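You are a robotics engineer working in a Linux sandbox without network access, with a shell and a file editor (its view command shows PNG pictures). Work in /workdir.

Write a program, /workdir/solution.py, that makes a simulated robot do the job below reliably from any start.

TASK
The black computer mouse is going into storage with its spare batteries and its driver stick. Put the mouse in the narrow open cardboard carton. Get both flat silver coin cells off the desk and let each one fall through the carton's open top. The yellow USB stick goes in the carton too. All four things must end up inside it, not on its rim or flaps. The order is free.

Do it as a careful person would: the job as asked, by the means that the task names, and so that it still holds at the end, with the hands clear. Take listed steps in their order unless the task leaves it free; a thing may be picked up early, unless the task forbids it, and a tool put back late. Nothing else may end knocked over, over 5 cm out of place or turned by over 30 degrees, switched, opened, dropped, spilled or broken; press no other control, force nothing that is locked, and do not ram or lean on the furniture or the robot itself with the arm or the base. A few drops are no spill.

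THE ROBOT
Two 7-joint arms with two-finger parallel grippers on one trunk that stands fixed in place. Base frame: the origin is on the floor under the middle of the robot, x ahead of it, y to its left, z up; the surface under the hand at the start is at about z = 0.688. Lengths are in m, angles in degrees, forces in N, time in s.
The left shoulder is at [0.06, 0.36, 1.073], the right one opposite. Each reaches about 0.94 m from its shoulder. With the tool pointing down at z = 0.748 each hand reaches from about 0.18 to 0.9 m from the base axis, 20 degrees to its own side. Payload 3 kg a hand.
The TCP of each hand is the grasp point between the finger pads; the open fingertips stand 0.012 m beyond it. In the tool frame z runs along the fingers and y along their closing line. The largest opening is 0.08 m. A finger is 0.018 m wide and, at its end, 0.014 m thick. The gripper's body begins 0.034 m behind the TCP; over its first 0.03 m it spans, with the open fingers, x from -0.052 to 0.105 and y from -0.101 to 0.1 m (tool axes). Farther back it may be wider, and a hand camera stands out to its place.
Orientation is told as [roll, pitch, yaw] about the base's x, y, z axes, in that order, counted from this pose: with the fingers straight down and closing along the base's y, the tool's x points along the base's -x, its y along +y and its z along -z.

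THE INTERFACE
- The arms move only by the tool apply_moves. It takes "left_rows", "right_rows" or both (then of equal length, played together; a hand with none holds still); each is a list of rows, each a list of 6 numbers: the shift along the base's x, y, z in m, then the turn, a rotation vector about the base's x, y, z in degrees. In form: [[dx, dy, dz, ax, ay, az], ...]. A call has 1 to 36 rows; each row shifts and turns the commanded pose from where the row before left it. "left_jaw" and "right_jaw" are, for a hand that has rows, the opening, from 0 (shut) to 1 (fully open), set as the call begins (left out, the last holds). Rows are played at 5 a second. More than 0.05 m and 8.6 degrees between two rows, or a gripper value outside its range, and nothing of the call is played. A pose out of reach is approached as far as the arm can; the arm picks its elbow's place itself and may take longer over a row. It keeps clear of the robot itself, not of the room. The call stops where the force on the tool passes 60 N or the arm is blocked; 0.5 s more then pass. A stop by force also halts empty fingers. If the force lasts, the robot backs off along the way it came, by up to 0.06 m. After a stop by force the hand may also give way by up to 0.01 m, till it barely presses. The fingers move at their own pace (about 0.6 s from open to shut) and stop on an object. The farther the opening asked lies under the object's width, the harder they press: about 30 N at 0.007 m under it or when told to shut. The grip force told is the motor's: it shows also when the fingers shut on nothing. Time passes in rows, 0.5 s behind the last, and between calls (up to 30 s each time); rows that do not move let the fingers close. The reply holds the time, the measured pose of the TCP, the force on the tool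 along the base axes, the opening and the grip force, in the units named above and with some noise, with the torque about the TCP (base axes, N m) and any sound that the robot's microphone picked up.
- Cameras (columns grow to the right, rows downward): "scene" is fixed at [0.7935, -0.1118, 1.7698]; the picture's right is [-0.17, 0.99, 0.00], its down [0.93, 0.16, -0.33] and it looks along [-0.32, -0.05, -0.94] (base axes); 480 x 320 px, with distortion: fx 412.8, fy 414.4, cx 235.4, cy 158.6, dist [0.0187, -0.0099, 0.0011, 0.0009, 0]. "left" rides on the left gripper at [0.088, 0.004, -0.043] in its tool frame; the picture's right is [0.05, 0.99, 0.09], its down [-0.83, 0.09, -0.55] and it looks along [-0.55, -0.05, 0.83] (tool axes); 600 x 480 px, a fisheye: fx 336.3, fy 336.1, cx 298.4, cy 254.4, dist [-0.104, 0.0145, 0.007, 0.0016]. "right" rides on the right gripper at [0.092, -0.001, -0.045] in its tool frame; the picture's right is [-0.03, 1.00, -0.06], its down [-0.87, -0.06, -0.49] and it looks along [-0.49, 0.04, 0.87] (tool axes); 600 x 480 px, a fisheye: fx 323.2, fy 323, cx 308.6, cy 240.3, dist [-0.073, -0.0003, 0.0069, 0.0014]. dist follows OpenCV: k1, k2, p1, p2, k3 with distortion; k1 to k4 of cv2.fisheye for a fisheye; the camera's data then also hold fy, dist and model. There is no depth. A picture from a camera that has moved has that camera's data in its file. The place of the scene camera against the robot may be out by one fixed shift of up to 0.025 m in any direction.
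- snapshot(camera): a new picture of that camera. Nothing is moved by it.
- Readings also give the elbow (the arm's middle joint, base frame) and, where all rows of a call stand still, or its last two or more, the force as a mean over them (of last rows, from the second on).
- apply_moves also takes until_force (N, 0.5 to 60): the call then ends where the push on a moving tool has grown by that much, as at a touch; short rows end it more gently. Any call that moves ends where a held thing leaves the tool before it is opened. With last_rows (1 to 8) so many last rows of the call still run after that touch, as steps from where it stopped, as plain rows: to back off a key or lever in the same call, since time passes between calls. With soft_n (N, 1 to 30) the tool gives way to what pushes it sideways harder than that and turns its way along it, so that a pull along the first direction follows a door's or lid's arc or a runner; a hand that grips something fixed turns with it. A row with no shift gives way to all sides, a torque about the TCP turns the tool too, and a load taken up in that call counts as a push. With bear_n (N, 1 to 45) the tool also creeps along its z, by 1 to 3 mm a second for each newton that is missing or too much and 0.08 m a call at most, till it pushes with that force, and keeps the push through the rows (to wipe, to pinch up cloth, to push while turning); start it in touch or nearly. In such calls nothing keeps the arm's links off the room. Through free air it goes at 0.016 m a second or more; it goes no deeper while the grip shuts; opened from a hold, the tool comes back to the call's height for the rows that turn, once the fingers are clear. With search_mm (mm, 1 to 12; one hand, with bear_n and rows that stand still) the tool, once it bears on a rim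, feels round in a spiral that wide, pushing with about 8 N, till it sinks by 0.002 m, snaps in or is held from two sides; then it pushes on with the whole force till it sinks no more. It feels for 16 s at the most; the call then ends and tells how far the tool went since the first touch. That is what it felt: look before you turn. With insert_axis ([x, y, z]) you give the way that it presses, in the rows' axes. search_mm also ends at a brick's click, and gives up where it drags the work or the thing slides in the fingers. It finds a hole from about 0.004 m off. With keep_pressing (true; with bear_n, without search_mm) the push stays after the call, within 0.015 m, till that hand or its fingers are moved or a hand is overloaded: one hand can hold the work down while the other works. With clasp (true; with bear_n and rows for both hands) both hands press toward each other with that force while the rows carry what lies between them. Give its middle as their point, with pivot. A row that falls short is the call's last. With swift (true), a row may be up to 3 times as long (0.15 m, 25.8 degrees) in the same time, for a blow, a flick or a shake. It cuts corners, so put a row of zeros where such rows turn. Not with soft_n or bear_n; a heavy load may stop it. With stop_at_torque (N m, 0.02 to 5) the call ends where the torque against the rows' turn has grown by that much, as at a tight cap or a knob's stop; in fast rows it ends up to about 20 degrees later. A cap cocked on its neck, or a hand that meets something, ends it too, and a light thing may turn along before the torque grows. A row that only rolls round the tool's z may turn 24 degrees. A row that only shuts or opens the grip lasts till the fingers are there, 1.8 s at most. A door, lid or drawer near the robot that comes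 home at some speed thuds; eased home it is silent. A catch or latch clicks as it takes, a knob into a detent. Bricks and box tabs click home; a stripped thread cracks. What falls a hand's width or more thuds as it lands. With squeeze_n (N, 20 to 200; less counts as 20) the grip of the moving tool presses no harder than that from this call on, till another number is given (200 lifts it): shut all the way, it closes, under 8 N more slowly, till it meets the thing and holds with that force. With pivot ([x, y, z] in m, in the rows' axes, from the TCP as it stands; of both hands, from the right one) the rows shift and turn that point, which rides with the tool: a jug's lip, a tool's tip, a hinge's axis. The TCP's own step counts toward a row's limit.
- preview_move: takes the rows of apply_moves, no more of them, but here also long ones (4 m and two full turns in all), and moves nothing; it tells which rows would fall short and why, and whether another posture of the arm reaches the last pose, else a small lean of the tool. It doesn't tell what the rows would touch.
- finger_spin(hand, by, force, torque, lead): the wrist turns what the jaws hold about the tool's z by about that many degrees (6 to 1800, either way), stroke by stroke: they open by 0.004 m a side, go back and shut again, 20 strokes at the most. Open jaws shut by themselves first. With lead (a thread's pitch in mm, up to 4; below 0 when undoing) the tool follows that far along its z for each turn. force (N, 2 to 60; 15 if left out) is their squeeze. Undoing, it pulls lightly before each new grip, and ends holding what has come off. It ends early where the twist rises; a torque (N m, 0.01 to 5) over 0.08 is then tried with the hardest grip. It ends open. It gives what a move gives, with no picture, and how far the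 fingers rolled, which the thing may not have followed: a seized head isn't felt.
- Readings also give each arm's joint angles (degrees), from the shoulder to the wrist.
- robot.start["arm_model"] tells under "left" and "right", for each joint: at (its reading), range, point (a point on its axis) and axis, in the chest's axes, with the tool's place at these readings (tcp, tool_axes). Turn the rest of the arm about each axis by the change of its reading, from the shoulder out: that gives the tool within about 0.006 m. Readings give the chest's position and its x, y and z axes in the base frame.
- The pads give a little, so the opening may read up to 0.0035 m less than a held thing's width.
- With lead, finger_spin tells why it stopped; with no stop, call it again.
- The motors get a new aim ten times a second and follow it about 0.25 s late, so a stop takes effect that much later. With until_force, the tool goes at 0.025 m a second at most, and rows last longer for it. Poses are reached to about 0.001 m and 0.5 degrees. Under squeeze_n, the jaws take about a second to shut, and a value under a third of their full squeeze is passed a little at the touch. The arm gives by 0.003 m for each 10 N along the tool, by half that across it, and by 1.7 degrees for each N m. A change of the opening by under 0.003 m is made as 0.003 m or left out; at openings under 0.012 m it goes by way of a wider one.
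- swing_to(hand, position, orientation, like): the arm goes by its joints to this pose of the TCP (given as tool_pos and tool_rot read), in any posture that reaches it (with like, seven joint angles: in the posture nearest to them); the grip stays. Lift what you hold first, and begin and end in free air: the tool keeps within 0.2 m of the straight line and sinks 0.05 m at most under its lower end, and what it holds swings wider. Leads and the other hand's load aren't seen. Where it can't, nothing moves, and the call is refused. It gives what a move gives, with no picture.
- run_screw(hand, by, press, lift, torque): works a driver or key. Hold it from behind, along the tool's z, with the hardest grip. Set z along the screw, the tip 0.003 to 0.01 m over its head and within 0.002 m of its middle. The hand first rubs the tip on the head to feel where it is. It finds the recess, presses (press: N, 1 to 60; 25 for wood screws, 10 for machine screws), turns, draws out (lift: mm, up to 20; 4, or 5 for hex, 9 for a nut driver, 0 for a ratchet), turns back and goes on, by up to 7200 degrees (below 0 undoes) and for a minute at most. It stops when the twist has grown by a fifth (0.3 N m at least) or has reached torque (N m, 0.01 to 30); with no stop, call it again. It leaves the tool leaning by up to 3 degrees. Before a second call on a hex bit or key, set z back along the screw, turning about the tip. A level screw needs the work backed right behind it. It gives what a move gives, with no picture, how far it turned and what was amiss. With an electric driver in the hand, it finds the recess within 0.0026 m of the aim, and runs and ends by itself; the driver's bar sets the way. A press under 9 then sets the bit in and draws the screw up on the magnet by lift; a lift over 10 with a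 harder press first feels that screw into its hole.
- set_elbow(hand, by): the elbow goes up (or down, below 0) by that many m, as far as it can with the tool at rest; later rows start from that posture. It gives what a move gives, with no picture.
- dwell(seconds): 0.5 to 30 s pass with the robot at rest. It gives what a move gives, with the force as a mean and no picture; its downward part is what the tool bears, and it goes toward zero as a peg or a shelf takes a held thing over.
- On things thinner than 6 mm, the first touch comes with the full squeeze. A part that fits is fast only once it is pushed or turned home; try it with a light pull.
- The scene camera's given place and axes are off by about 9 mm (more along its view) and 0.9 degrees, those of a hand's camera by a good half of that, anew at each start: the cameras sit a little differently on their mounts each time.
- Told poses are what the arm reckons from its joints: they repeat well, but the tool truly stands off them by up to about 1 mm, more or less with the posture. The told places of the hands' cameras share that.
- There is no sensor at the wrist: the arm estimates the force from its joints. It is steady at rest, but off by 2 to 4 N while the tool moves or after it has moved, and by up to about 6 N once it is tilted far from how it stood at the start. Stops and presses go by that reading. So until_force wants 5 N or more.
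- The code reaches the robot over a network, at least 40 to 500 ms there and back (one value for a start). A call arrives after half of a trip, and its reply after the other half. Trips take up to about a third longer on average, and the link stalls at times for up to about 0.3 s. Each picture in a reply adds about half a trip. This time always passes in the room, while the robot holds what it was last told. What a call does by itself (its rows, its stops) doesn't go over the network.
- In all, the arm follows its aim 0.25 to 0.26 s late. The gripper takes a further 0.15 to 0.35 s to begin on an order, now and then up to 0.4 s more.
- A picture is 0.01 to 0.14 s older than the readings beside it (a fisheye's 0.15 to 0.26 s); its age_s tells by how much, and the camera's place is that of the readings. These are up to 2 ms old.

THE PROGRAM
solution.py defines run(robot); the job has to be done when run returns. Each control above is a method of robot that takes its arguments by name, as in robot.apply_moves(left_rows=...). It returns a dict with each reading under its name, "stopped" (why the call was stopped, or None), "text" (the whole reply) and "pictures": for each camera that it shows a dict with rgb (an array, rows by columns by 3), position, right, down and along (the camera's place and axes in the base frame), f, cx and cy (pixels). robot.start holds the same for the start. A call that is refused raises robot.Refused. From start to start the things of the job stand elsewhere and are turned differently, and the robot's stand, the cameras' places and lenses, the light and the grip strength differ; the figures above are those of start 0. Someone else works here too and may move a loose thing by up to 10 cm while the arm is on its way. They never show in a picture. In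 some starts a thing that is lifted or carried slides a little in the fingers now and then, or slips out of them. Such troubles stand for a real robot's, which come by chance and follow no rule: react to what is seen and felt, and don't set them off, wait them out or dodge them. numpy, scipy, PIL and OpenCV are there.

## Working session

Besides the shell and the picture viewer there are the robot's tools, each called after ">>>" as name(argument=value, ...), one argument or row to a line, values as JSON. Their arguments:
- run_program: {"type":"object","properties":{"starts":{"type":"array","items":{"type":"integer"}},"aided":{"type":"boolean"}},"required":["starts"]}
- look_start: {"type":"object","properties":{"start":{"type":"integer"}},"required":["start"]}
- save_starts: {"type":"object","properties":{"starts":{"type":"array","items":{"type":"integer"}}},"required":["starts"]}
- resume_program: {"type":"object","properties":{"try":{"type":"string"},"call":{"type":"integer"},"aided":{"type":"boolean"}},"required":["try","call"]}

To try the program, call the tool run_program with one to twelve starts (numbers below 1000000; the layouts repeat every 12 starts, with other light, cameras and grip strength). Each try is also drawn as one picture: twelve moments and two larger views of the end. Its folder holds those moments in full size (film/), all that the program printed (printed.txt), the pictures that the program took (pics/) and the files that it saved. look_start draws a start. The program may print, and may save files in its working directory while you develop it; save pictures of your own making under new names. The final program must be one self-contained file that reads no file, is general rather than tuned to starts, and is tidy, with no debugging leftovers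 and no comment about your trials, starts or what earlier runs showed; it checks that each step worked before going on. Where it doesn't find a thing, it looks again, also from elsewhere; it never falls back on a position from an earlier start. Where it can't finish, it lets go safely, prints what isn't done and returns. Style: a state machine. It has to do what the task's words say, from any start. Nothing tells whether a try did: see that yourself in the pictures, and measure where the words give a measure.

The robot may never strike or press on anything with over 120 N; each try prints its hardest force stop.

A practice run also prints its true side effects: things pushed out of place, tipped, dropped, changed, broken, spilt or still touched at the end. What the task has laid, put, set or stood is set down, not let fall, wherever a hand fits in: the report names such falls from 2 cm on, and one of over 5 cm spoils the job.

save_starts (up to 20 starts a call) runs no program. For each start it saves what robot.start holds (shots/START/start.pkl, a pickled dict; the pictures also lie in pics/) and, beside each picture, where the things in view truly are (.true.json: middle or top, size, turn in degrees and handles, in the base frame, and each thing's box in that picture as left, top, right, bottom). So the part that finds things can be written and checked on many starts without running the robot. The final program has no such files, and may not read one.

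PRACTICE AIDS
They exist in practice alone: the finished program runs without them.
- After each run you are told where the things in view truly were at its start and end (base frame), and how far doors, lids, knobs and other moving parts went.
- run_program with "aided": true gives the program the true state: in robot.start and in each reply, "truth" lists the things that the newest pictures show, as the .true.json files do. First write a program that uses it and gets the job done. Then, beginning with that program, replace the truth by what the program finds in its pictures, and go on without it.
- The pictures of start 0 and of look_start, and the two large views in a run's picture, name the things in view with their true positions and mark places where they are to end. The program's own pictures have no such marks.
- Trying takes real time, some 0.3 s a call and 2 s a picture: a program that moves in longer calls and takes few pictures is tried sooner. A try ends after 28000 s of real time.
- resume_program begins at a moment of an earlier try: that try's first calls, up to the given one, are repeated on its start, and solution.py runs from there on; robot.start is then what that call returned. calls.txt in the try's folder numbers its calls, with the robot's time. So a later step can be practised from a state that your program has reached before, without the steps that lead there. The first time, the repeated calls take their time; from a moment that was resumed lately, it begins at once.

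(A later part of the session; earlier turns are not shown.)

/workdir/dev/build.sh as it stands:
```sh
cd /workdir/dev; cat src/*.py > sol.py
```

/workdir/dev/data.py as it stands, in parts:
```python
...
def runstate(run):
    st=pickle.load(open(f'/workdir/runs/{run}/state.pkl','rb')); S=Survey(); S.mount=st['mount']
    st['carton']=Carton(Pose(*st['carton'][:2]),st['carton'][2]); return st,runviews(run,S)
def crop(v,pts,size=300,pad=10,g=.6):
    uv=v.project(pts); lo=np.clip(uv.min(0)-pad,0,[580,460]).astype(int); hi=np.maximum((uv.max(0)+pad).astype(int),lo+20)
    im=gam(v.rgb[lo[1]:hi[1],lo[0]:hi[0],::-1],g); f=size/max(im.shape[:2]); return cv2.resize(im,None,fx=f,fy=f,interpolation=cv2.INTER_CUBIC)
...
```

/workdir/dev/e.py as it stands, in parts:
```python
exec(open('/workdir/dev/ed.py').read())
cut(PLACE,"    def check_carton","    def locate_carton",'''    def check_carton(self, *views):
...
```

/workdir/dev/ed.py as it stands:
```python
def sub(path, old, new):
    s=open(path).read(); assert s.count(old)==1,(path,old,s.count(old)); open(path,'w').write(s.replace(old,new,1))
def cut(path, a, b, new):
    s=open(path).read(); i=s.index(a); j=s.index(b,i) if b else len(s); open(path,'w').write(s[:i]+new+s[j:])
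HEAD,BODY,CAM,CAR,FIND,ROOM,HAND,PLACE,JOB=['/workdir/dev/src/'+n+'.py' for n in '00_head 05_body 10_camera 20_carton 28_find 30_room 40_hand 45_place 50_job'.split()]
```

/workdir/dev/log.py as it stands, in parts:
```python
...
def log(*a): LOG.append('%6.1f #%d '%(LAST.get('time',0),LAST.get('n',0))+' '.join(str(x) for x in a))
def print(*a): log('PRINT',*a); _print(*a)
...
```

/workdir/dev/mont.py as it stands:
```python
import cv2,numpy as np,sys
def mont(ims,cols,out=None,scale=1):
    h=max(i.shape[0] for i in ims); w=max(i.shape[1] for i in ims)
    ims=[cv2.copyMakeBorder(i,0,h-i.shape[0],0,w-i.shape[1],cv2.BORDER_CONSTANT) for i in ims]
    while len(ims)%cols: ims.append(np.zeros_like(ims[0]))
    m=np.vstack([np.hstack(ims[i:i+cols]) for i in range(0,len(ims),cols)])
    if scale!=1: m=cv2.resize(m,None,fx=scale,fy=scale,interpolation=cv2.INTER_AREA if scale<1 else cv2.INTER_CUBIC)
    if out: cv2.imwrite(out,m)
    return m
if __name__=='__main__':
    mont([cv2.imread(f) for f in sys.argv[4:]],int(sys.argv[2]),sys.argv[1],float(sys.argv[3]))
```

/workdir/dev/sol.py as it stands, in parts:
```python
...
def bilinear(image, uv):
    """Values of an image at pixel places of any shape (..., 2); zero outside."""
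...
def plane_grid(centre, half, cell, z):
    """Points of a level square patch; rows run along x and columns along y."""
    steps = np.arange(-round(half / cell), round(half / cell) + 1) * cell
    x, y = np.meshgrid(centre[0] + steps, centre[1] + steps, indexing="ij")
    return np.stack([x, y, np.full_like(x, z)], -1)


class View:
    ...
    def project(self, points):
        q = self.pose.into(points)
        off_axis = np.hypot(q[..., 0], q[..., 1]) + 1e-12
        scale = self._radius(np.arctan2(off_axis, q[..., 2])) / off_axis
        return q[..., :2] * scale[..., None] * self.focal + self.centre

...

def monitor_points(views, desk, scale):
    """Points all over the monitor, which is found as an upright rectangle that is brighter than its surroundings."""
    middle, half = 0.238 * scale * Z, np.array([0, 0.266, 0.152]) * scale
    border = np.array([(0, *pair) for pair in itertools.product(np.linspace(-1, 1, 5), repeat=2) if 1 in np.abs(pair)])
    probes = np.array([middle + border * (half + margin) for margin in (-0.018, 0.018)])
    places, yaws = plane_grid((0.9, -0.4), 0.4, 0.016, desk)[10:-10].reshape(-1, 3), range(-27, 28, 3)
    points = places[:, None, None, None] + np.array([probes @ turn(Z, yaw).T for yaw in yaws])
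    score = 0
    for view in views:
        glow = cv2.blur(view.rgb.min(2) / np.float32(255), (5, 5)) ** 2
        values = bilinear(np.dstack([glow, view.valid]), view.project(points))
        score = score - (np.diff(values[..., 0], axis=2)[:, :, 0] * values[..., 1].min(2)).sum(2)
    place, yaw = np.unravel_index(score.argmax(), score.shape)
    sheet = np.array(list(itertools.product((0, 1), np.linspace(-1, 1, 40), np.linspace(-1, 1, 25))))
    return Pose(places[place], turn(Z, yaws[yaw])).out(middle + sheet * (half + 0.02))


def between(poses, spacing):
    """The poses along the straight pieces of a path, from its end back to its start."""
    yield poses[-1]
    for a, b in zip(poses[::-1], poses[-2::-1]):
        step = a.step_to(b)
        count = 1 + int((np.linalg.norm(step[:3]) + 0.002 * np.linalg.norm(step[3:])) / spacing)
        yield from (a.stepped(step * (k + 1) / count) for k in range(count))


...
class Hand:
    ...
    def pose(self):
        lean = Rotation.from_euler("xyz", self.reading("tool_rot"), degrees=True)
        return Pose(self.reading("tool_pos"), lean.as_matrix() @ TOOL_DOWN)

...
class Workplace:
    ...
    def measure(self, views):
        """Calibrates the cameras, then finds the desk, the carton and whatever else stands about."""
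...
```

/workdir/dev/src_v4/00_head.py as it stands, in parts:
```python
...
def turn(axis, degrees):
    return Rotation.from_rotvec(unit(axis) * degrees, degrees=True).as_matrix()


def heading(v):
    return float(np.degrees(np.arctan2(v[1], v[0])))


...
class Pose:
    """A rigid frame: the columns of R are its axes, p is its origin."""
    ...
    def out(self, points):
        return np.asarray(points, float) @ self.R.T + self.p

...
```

View /tmp/a.png

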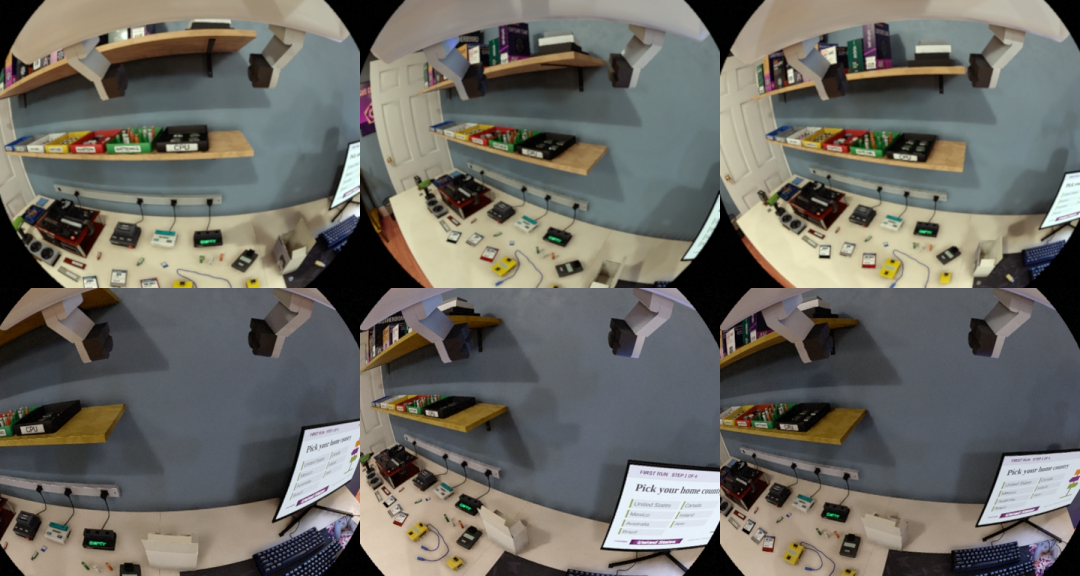

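```bash
cd /workdir/dev && cat ed.py && cat > e20.py <<'E'
exec(open('/workdir/dev/ed.py').read())
cut(ROOM,'def monitor_points','def between','''def match_template(views, measure, inside, outside, centre, height):
    """The level pose near a centre at which a measure is highest at the inside probes against the outside ones."""
    places, yaws = plane_grid(centre, 0.4, 0.016, height)[8:-8].reshape(-1, 3), range(-27, 28, 3)
    points = places[:, None, None, None] + np.array([np.array([inside, outside]) @ turn(Z, yaw).T for yaw in yaws])
    score = 0
    for view in views:
        values = bilinear(np.dstack([measure(view.rgb / np.float32(255)), view.valid]), view.project(points))
        score = score - (np.diff(values[..., 0], axis=2)[:, :, 0] * values[..., 1].min(2)).sum(2)
    place, yaw = np.unravel_index(score.argmax(), score.shape)
    return Pose(places[place], turn(Z, yaws[yaw]))


def monitor_points(views, desk, scale):
    """Points all over the monitor, which is found as an upright rectangle that is brighter than its surroundings."""
    half = np.array([0, 0.266, 0.152]) * scale
    border = np.array([(0, y, z) for y, z in itertools.product(range(-2, 3), repeat=2) if 2 in (abs(y), abs(z))]) / 2
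    middle = match_template(views, lambda rgb: cv2.blur(rgb.min(2), (5, 5)) ** 2, border * (half - 0.018),
                            border * (half + 0.018), (0.9, -0.4), desk + 0.238 * scale)
    return middle.out(lattice(-half - [0, 0.02, 0.02], half + 0.02, 0.015))


def shelf_points(views, desk, scale):
    """Points all round the wall shelves, found by the end of the lower one, which is warmer in hue than the wall."""
    front, end = np.linspace(0.02, 0.3, 8)[:, None] * Y, np.linspace(0.02, 0.17, 6)[:, None] * X
    corner = match_template(views, lambda rgb: cv2.blur((rgb[..., 0] - rgb[..., 2]) / (rgb.sum(2) + 0.1), (5, 5)),
                            np.vstack([front - 0.008 * Z, end + 0.012 * Y]),
                            np.vstack([front - 0.03 * scale * Z, end - 0.012 * (Y + Z)]), (0.85, 0.4), desk + 0.425 * scale)
    log("   shelf", corner.p, round(heading(corner.R[:, 0])))
    block = lattice((-0.015, -0.015, -0.035), (0.24, 0.4, 0.4), 0.025)
    return corner.out(block[(block == block.min(0)).any(1)])


''')
E
python3 e20.py; sed -n 1,200p src/00_head.py; sed -n 1,40p src/05_body.py
```

```text
def sub(path, old, new):
    s=open(path).read(); assert s.count(old)==1,(path,old,s.count(old)); open(path,'w').write(s.replace(old,new,1))
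def cut(path, a, b, new):
    s=open(path).read(); i=s.index(a); j=s.index(b,i) if b else len(s); open(path,'w').write(s[:i]+new+s[j:])
HEAD,BODY,CAM,CAR,FIND,ROOM,HAND,PLACE,JOB=['/workdir/dev/src/'+n+'.py' for n in '00_head 05_body 10_camera 20_carton 28_find 30_room 40_hand 45_place 50_job'.split()]
"""Packs the mouse, both coin cells and the USB stick into the open carton."""
import copy
import itertools
from collections import Counter, namedtuple
from enum import Enum, auto

import cv2
import numpy as np
from scipy import ndimage, sparse
from scipy.optimize import least_squares, minimize
from scipy.sparse.csgraph import connected_components
from scipy.spatial import ConvexHull, cKDTree
from scipy.spatial.transform import Rotation

HANDS = ("left", "right")
X, Y, Z = np.eye(3)
TOOL_DOWN = np.diag([-1.0, 1.0, -1.0])


# ---------------------------------------------------------------- geometry

def unit(v):
    v = np.asarray(v, float)
    return v / (np.linalg.norm(v, axis=-1, keepdims=True) + 1e-12)


def turn(axis, degrees):
    return Rotation.from_rotvec(unit(axis) * degrees, degrees=True).as_matrix()


def heading(v):
    return float(np.degrees(np.arctan2(v[1], v[0])))


def level(degrees):
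    """The level unit vector with this heading."""
    return np.array([np.cos(np.radians(degrees)), np.sin(np.radians(degrees)), 0.0])


def wrap(degrees, period=360.0):
    return (degrees + period / 2) % period - period / 2


def gap(a, b):
    """Distance between two places, seen from above."""
    return float(np.hypot(a[0] - b[0], a[1] - b[1]))


class Pose:
    """A rigid frame: the columns of R are its axes, p is its origin."""

    def __init__(self, p=(0, 0, 0), R=None):
        self.p = np.array(p, float)
        self.R = np.eye(3) if R is None else np.array(R, float)

    def __matmul__(self, other):
        return Pose(self.p + self.R @ other.p, self.R @ other.R)

    def inverse(self):
        return Pose(-self.p @ self.R, self.R.T)

    def out(self, points):
        return np.asarray(points, float) @ self.R.T + self.p

    def into(self, points):
        return (np.asarray(points, float) - self.p) @ self.R

    def shifted(self, d):
        return Pose(self.p + d, self.R)

    def at_height(self, z):
        return Pose([self.p[0], self.p[1], z], self.R)

    def nudged(self, step):
        """Moved by a shift and a rotation vector (radians), both in its own axes."""
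        return self @ Pose(step[:3], Rotation.from_rotvec(step[3:6]).as_matrix())

    def step_to(self, other):
        """Shift and rotation vector (degrees) in base axes that lead to the other pose."""
        return np.r_[other.p - self.p, Rotation.from_matrix(other.R @ self.R.T).as_rotvec(degrees=True)]

    def stepped(self, step):
        return Pose(self.p + step[:3], Rotation.from_rotvec(step[3:], degrees=True).as_matrix() @ self.R)


# ---------------------------------------------------------------- the robot's shape

MAX_OPENING = 0.08
TIP = 0.0124            # fingertips beyond the TCP
PAD_HALF = 0.009        # half the width of a finger
FINGER_BOXES = 6
VISIBLE_BOXES = 7       # fingers and palm: the boxes that the hand's own camera can see


def hand_boxes(opening, lens):
    """The hand as boxes (low corner, high corner) in the tool frame, with its camera's lens at that place."""
    inner = opening / 2
    boxes = []
    for half_x, y0, y1, z0, z1 in ((PAD_HALF, 0.0, 0.015, -0.007, TIP), (0.0105, 0.002, 0.021, -0.016, -0.007),
                                   (0.0105, 0.006, 0.0265, -0.036, -0.016)):
        boxes.append(([-half_x, inner + y0, z0], [half_x, inner + y1, z1]))
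        boxes.append(([-half_x, -inner - y1, z0], [half_x, -inner - y0, z1]))
    boxes += [([-0.022, -0.102, -0.09], [0.022, 0.102, -0.034]),       # palm
              ([-0.034, -0.104, -0.145], [0.034, 0.104, -0.09]),       # back of the hand
              ([-0.053, -0.019, -0.087], [-0.022, 0.019, -0.043]),     # block opposite the camera
              ([0.022, -0.014, -0.1], [0.062, 0.014, -0.074]),         # the camera's bracket and its housing
              ([0.062, -0.014, -0.09], [0.09, 0.014, -0.06]),
              (lens + [-0.016, -0.02, -0.035], lens + [0.003, 0.02, 0.0]),
              (lens + [0.003, -0.02, -0.035], lens + [0.025, 0.02, -0.013])]
    return np.array(boxes)


def box_corners(low, high):
    return np.array(list(itertools.product(*zip(low, high))))


def box_edges(low, high):
    """Points along the four edges of a box that run in x."""
    corners = box_corners(low, high)
    return np.linspace(corners[:4], corners[4:], 9).reshape(-1, 3)


def box_faces(low, high):
    """The outlines of a box's six faces, finely enough divided for a fisheye."""
    corners = box_corners(low, high)
```

```bash
cd /workdir/dev && cat > e21.py <<'E'
exec(open('/workdir/dev/ed.py').read())
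sub(BODY,'def box_edges(low','''def lattice(low, high, spacing):
    """Points all through a box."""
    axes = [np.linspace(a, b, 2 + int((b - a) / spacing)) for a, b in zip(low, high)]
    return np.array(list(itertools.product(*axes)))


def box_edges(low''')
E
python3 e21.py; cd .. && sh dev/build.sh; cd dev; cat > t15.py <<'E'
from data import *
import sol
ims=[]
for s in range(36,48):
    st,V=runstate(f'021_start{s}'); c=st['carton']; out=[]
    sol.log=lambda *a: out.append((np.round(a[1],3),a[2]))
    for ks in ((10,11,12),(10,11),(11,12),(12,)): t0=time.time(); shelf_points([V[k] for k in ks],st['desk'],c.scale)
    tray=[v.T['parts tray'] for v in V if 'parts tray' in v.T]
    print(s,round(c.scale,2),[(p[:2].tolist(),y) for p,y in out],'from carton',np.round(out[0][0]-c.pose.p,2)[:2],tray and round((tray[0]['foot_top_z'][0]-st['desk'])/c.scale,3))
    P=Pose(out[2][0],turn(Z,out[2][1])); v=V[10]; im=v.rgb.copy()
    pts=P.out([(.22,0,0),(.11,0,0),(0,0,0),(0,.1,0),(0,.2,0)]); cv2.polylines(im,[np.round(v.project(pts)).astype(np.int32)],False,(255,0,0),1); w=copy.copy(v); w.rgb=im
    ims.append(crop(w,pts,240,25,.9)[::-1,::-1])
mont(ims,4,'/tmp/a.png')
E
python3 t15.py
```

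```text
36 1.01 [([0.818, 0.272], -6), ([0.818, 0.272], -6), ([0.818, 0.256], -3), ([0.818, 0.272], -6)] from carton [0.15 0.16] 0.419
37 1.07 [([0.914, 0.768], 3), ([0.946, 0.768], 9), ([0.834, 0.256], -9), ([0.914, 0.768], 0)] from carton [0.31 0.67] []
38 1.16 [([0.866, 0.592], 3), ([0.85, 0.592], 0), ([0.882, 0.576], 6), ([0.882, 0.592], 6)] from carton [0.06 0.27] []
39 1.14 [([0.722, 0.608], 3), ([0.722, 0.608], 3), ([0.722, 0.608], 3), ([0.722, 0.608], 3)] from carton [0.03 0.12] []
40 1.17 [([0.85, 0.384], 3), ([0.85, 0.384], 3), ([0.834, 0.384], 0), ([0.85, 0.384], 3)] from carton [0.07 0.14] []
41 1.06 [([0.834, 0.32], 9), ([0.834, 0.32], 9), ([0.834, 0.32], 9), ([0.818, 0.336], 3)] from carton [0.1  0.19] 0.422
42 1.17 [([0.738, 0.528], 0), ([0.738, 0.528], 0), ([0.738, 0.528], 0), ([0.738, 0.544], -3)] from carton [0.05 0.24] []
43 1.13 [([0.866, 0.272], -3), ([0.866, 0.272], -3), ([0.866, 0.272], -3), ([0.882, 0.272], 0)] from carton [0.   0.28] []
44 1.13 [([0.866, 0.304], -3), ([0.866, 0.304], -3), ([0.866, 0.304], -6), ([0.866, 0.304], -3)] from carton [0.31 0.16] []
45 1.01 [([0.77, 0.352], 0), ([0.77, 0.352], 0), ([0.77, 0.352], 0), ([0.77, 0.352], 0)] from carton [0.03 0.25] []
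46 1.05 [([0.802, 0.4], 3), ([0.802, 0.4], 3), ([0.802, 0.4], 3), ([0.802, 0.4], 3)] from carton [0.14 0.19] []
47 1.12 [([0.946, 0.272], -9), ([0.946, 0.272], -9), ([0.946, 0.272], -9), ([0.946, 0.272], -9)] from carton [0.06 0.29] []
```

View /tmp/a.png

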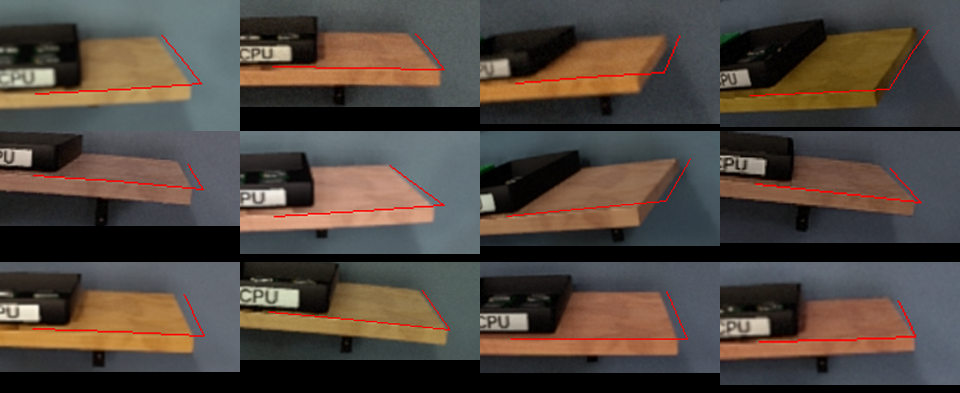

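```bash
cd /workdir/dev && cat > e22.py <<'E'
exec(open('/workdir/dev/ed.py').read())
cut(ROOM,'def shelf_points','def between','''def woodiness(rgb):
    """From 0 to 1: whether the hue is warmer than that of the wall, which fills much of the picture."""
    warmth = cv2.blur((rgb[..., 0] - rgb[..., 2]) / (rgb.sum(2) + 0.1), (3, 3))
    return cv2.blur(np.clip((warmth - np.percentile(warmth, 25)) / 0.1 - 0.2, 0, 1), (5, 5))


def shelf_points(views, desk, scale):
    """Points all round the wooden wall shelves, which are found by the near corner of the lower one."""
    front, end = np.linspace(0.02, 0.3, 8)[:, None] * Y, np.linspace(0.02, 0.17, 4)[:, None] * X
    inside = np.vstack([front - 0.014 * Z, end + 0.008 * Y, end + 0.07 * Y])
    outside = np.vstack([front - 0.036 * Z, end - 0.008 * Y - 0.025 * Z, end - 0.07 * Y])
    corner = match_template(views, woodiness, inside * scale, outside * scale, (0.85, 0.4), desk + 0.42 * scale)
    log("   shelf", corner.p, round(heading(corner.R[:, 0])))
    block = lattice((-0.008, -0.008, -0.03), (0.24, 0.4, 0.4), 0.02)
    return corner.out(block[(block == block.min(0)).any(1)])


''')
E
python3 e22.py; cd .. && sh dev/build.sh; cd dev; python3 t15.py
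```

```text
36 1.01 [([0.834, 0.256], -3), ([0.834, 0.256], -3), ([0.834, 0.256], -3), ([0.834, 0.256], -3)] from carton [0.16 0.14] 0.419
37 1.07 [([0.85, 0.256], -9), ([0.85, 0.256], -6), ([0.85, 0.256], -9), ([0.85, 0.256], -9)] from carton [0.25 0.16] []
38 1.16 [([0.882, 0.608], 3), ([0.882, 0.608], 3), ([0.882, 0.592], 3), ([0.898, 0.592], 6)] from carton [0.08 0.29] []
39 1.14 [([0.738, 0.608], 6), ([0.754, 0.608], 9), ([0.738, 0.608], 6), ([0.738, 0.624], 6)] from carton [0.05 0.12] []
40 1.17 [([0.882, 0.384], 3), ([0.85, 0.4], -6), ([0.866, 0.4], 0), ([0.866, 0.4], 0)] from carton [0.1  0.14] []
41 1.06 [([0.834, 0.336], 3), ([0.834, 0.336], 3), ([0.866, 0.32], 9), ([0.85, 0.32], 9)] from carton [0.1  0.21] 0.422
42 1.17 [([0.754, 0.544], 0), ([0.754, 0.544], 0), ([0.754, 0.544], 0), ([0.754, 0.544], 0)] from carton [0.07 0.26] []
43 1.13 [([0.898, 0.272], -3), ([0.898, 0.272], 0), ([0.898, 0.272], -3), ([0.898, 0.272], -3)] from carton [0.04 0.28] []
44 1.13 [([0.882, 0.304], -6), ([0.882, 0.304], -6), ([0.882, 0.304], -6), ([0.882, 0.304], -6)] from carton [0.33 0.16] []
45 1.01 [([0.786, 0.352], 0), ([0.786, 0.352], 0), ([0.786, 0.352], 0), ([0.786, 0.352], 0)] from carton [0.04 0.25] []
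46 1.05 [([0.818, 0.4], 3), ([0.818, 0.4], 3), ([0.818, 0.4], 3), ([0.818, 0.4], 3)] from carton [0.15 0.19] []
47 1.12 [([0.978, 0.256], -3), ([0.978, 0.256], -3), ([0.978, 0.256], -3), ([0.962, 0.272], -9)] from carton [0.09 0.28] []
```

View /tmp/a.png

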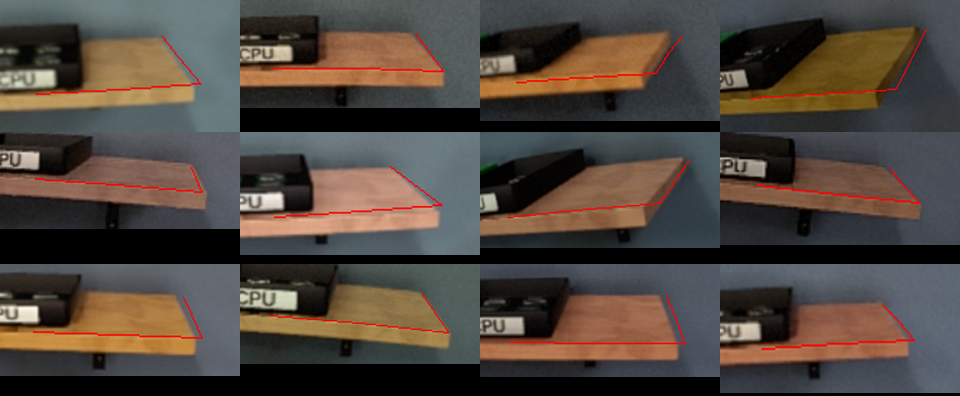

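```bash
cd /workdir/dev && sed -n 125,285p src/20_carton.py
```

```text
            sheets += [[(-a, side * b, 0), (2 * a, 0, 0), (0, 0, h)],
                       [(side * a, -b, 0), (0, 2 * b, 0), (0, 0, h)],
                       [(side * a, -fy, h), (0, 2 * fy, 0), (side * (fx - a), 0, fz - h)]]
        return np.array(sheets, float)

    @classmethod
    def edges(cls):
        """The free edges and folds of the card, cut into short pieces."""
        lines = {}
        for number, (o, u, v) in enumerate(cls.sheets()):
            sides = [(o + v, o + u + v), (o, o + v), (o + u, o + u + v)] + ([(o, o + u)] if number != 1 else [])
            lines.update({tuple(np.round(p + q, 4)): (p, q) for p, q in sides})
        pieces = []
        for p, q in lines.values():
            stops = np.linspace(p, q, 1 + max(1, round(np.linalg.norm(q - p) / 0.024)))
            pieces += zip(stops[:-1], stops[1:])
        return np.array(pieces)

    @classmethod
    def hides_own(cls, eye, points):
        """Whether card lies between the eye and each point, all in the carton's own frame."""
        o, u, v = cls.sheets().transpose(1, 0, 2)
        to_sheet = np.linalg.inv(np.stack([u, v, unit(np.cross(u, v))], 2))
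        near = np.einsum("sij,nsj->nsi", to_sheet, points[:, None] - o)
        far = np.einsum("sij,sj->si", to_sheet, eye - o)
        crosses = (near[..., 2] * far[:, 2] < 0) & (np.abs(near[..., 2]) > 0.001)
        share = near[..., 2:] / np.where(crosses, near[..., 2] - far[:, 2], 1)[..., None]
        at = (near + share * (far - near))[..., :2]
        return (crosses & (np.abs(at - 0.5) < 0.51).all(2)).any(1)

    def outline(self, view):
        return CARTON_EDGES[~self.hides_own(self.own(view.pose.p), CARTON_EDGES.mean(1))]

    def surface(self, spacing):
        points = []
        for o, u, v in self.sheets():
            i, j = (np.linspace(0, 1, 2 + int(np.linalg.norm(side) / spacing)) for side in (u, v))
            points.append((o + i[:, None, None] * u + j[:, None] * v).reshape(-1, 3))
        return self.place(np.vstack(points))

    def covers(self, points, margin=0.0):
        """Whether points lie over the carton's footprint."""
        half = np.array([self.HALF_LENGTH, self.HALF_WIDTH]) * self.scale + margin
        return (np.abs(self.pose.into(points)[..., :2]) < half).all(-1)

    def outward(self, point):
        """The outward normal of the wall that faces a point."""
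        local = self.own(point)[:2]
        axis = np.argmax(np.abs(local) - (self.HALF_LENGTH, self.HALF_WIDTH))
        return self.pose.R[:, axis] * (1 if local[axis] > 0 else -1)

    @property
    def points(self):
        return self.place(CARTON_EDGES.reshape(-1, 3))

    @property
    def top(self):
        return self.pose.p[2] + self.TUCK[2] * self.scale + 0.003


CARTON_EDGES = Carton.edges()


def straight_edge_maps(view, z, directions):
    """The view from straight above: for each direction, where a long light edge runs that way."""
    drop = view.pose.p[2] - z
    cell = drop / 260
    grid = plane_grid(view.pose.p + 0.5 * drop * view.pose.R[:, 2], 1.6 * drop, cell, z)
    rgb, seen = view.colours(grid)
    seen = cv2.erode(seen.astype(np.uint8), np.ones((7, 7), np.uint8))
    image = cv2.GaussianBlur(np.sqrt(rgb + np.float32(10)), (0, 0), 0.9)
    grey, tint = image.mean(2), image[..., 0] - image[..., 2]
    along_x, along_y = np.gradient(np.dstack([grey, 0.6 * tint]), axis=(0, 1))
    size = np.sqrt((along_x ** 2 + along_y ** 2).sum(2) + np.float32(0.04 ** 2))
    bright = float(np.percentile(grey[seen > 0], 85)) if seen.any() else 1.0
    light = np.clip((cv2.medianBlur(grey, 5) / bright - 0.45) / 0.2, 0, 1)
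    weight = (seen * cv2.dilate(light, np.ones((5, 5), np.uint8)) / size)[..., None]
    along_x, along_y = along_x * weight, along_y * weight
    maps = {}
    for direction in directions:
        c, s, _ = map(float, level(direction))
        kernel = np.zeros((29, 29), np.float32)
        for step in np.linspace(-14, 14, 113):
            kernel[round(14 + step * c), round(14 + step * s)] += 1 / 113
        line = cv2.filter2D(cv2.addWeighted(along_y, c, along_x, -s, 0), -1, kernel) ** 2
        line = cv2.dilate(line[..., 0] + line[..., 1], np.ones((5, 5), np.uint8))
        maps[direction] = cv2.GaussianBlur(line, (0, 0), 1.2)[::2, ::2].copy()
    dark = cv2.blur((1 - light) * seen, (7, 7))[::2, ::2].copy()
    return maps, dark, grid[0, 0, :2], 2 * cell


def carton_probes():
    """Points on the carton's level edges: (side that shows it, point, direction or None for dark, weight)."""
    (fx, _, fz), (_, ly, lz), (_, ty, tz) = Carton.FLAP, Carton.LID, Carton.TUCK
    a, b, h = Carton.HALF_LENGTH, Carton.HALF_WIDTH, Carton.RIM
    probes = []
    for end in (-a, a):
        for side, y, z, weight in (("any", ly, lz, 1), ("any", ty, tz, 1), ("front", -b, h, 1), ("front", -b, 0, 0.5),
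                                   ("back", b, h, 1.5), ("back", b, 0, 1)):
            probes += [(side, (0.42 * end, y, z), 0, weight), (side, (1.6 * end, y, z), 0, -0.6 * weight)]
        probes += [("any", (np.sign(end) * fx, 0, fz), 90, 0.7), ("any", (end, 0, h), 90, 0.7),
                   ("any", (end, 0, 0), 90, 0.4), ("any", (0.7 * end, (b + ly) / 2, (h + lz) / 2), None, -1)]
    return probes


def carton_guesses(views, z, centre, half, scales, count):
    """The best places and headings for the carton's level edges, by search on a grid."""
    cell, headings, probes = 0.005, range(0, 360, 5), carton_probes()
    grid = plane_grid(centre, half, cell, z)
    score = np.zeros((len(scales), len(headings)) + grid.shape[:2], np.float32)
    for view in views:
        eye = view.pose.p
        if eye[2] < z + Carton.TUCK[2] * max(scales) + 0.02:
            continue
        maps, dark, origin, map_cell = straight_edge_maps(view, z + Carton.RIM, range(0, 180, 5))
        for j, yaw in enumerate(headings):
            R = turn(Z, yaw)
            behind = (eye - grid) @ R[:, 1] > 0.08
            for i, scale in enumerate(scales):
                sums = {"any": 0, "front": 0, "back": 0}
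                for side, point, direction, weight in probes:
                    first = grid[0, 0] + scale * R @ point
                    zoom = (eye[2] - z - Carton.RIM) / (eye[2] - first[2])
                    row, col = (eye[:2] + zoom * (first - eye)[:2] - origin) / map_cell
                    k = zoom * cell / map_cell
                    source = dark if direction is None else maps[(yaw + direction) % 180]
                    sums[side] += weight * cv2.warpAffine(source, np.array([[k, 0, col], [0, k, row]]), behind.shape,
                                                          flags=cv2.INTER_LINEAR | cv2.WARP_INVERSE_MAP)
                score[i, j] += sums["any"] + np.where(behind, sums["back"], sums["front"])
    best_scale, score = score.argmax(0), score.max(0)
    peaks = np.argwhere(score == ndimage.maximum_filter(score, 3, mode="wrap"))
    peaks = peaks[np.argsort(-score[tuple(peaks.T)])[:count]]
    return [Carton(Pose(grid[row, col], turn(Z, headings[j])), scales[best_scale[j, row, col]]) for j, row, col in peaks]


def refine_carton(carton, views, scale_sigma, reaches=(6, 4, 3, 2)):
    return fit_shape(carton, views, [0.01, 0.01, 0.0006, 0.006, 0.006, 0.1, scale_sigma], reaches)


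def prominence(carton, views):
    """By how much the carton's outline fits the views better in its place than just beside it."""
    beside = [Carton(carton.pose @ Pose(0.012 * level(way)), carton.scale) for way in range(45, 360, 90)]
    return edge_support(carton, views, 1.5) - np.mean([edge_support(other, views, 1.5) for other in beside])


def find_carton(views, z, centre, half, scales=(0.94, 1.0, 1.06, 1.12, 1.18, 1.24)):
    """The carton that fits the views best within a square, or None if nothing fits clearly."""
    near = sorted(views, key=lambda view: gap(view.pose.p, centre))[:5]
    scale_sigma = 0.02 if len(scales) > 1 else 0.002
    guesses = carton_guesses(near, z, centre, half, scales, 200)
    guesses.sort(key=lambda guess: -edge_support(guess, near, 2.5))
    best = max((refine_carton(guess, near, scale_sigma) for guess in guesses[:12]),
               key=lambda fit: edge_support(fit, near))
    twins = [Carton(best.pose @ Pose(R=turn(Z, yaw)), best.scale) for yaw in (0, 180)]
    best = max((refine_carton(twin, views, scale_sigma) for twin in twins), key=lambda fit: edge_support(fit, views))
    log("   carton found", round(edge_support(best, views), 2), round(prominence(best, views), 2), best.place([0, .0047, .0965]), round(heading(best.pose.R[:, 0])))
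    return best if prominence(best, views) > 0.21 else None
```

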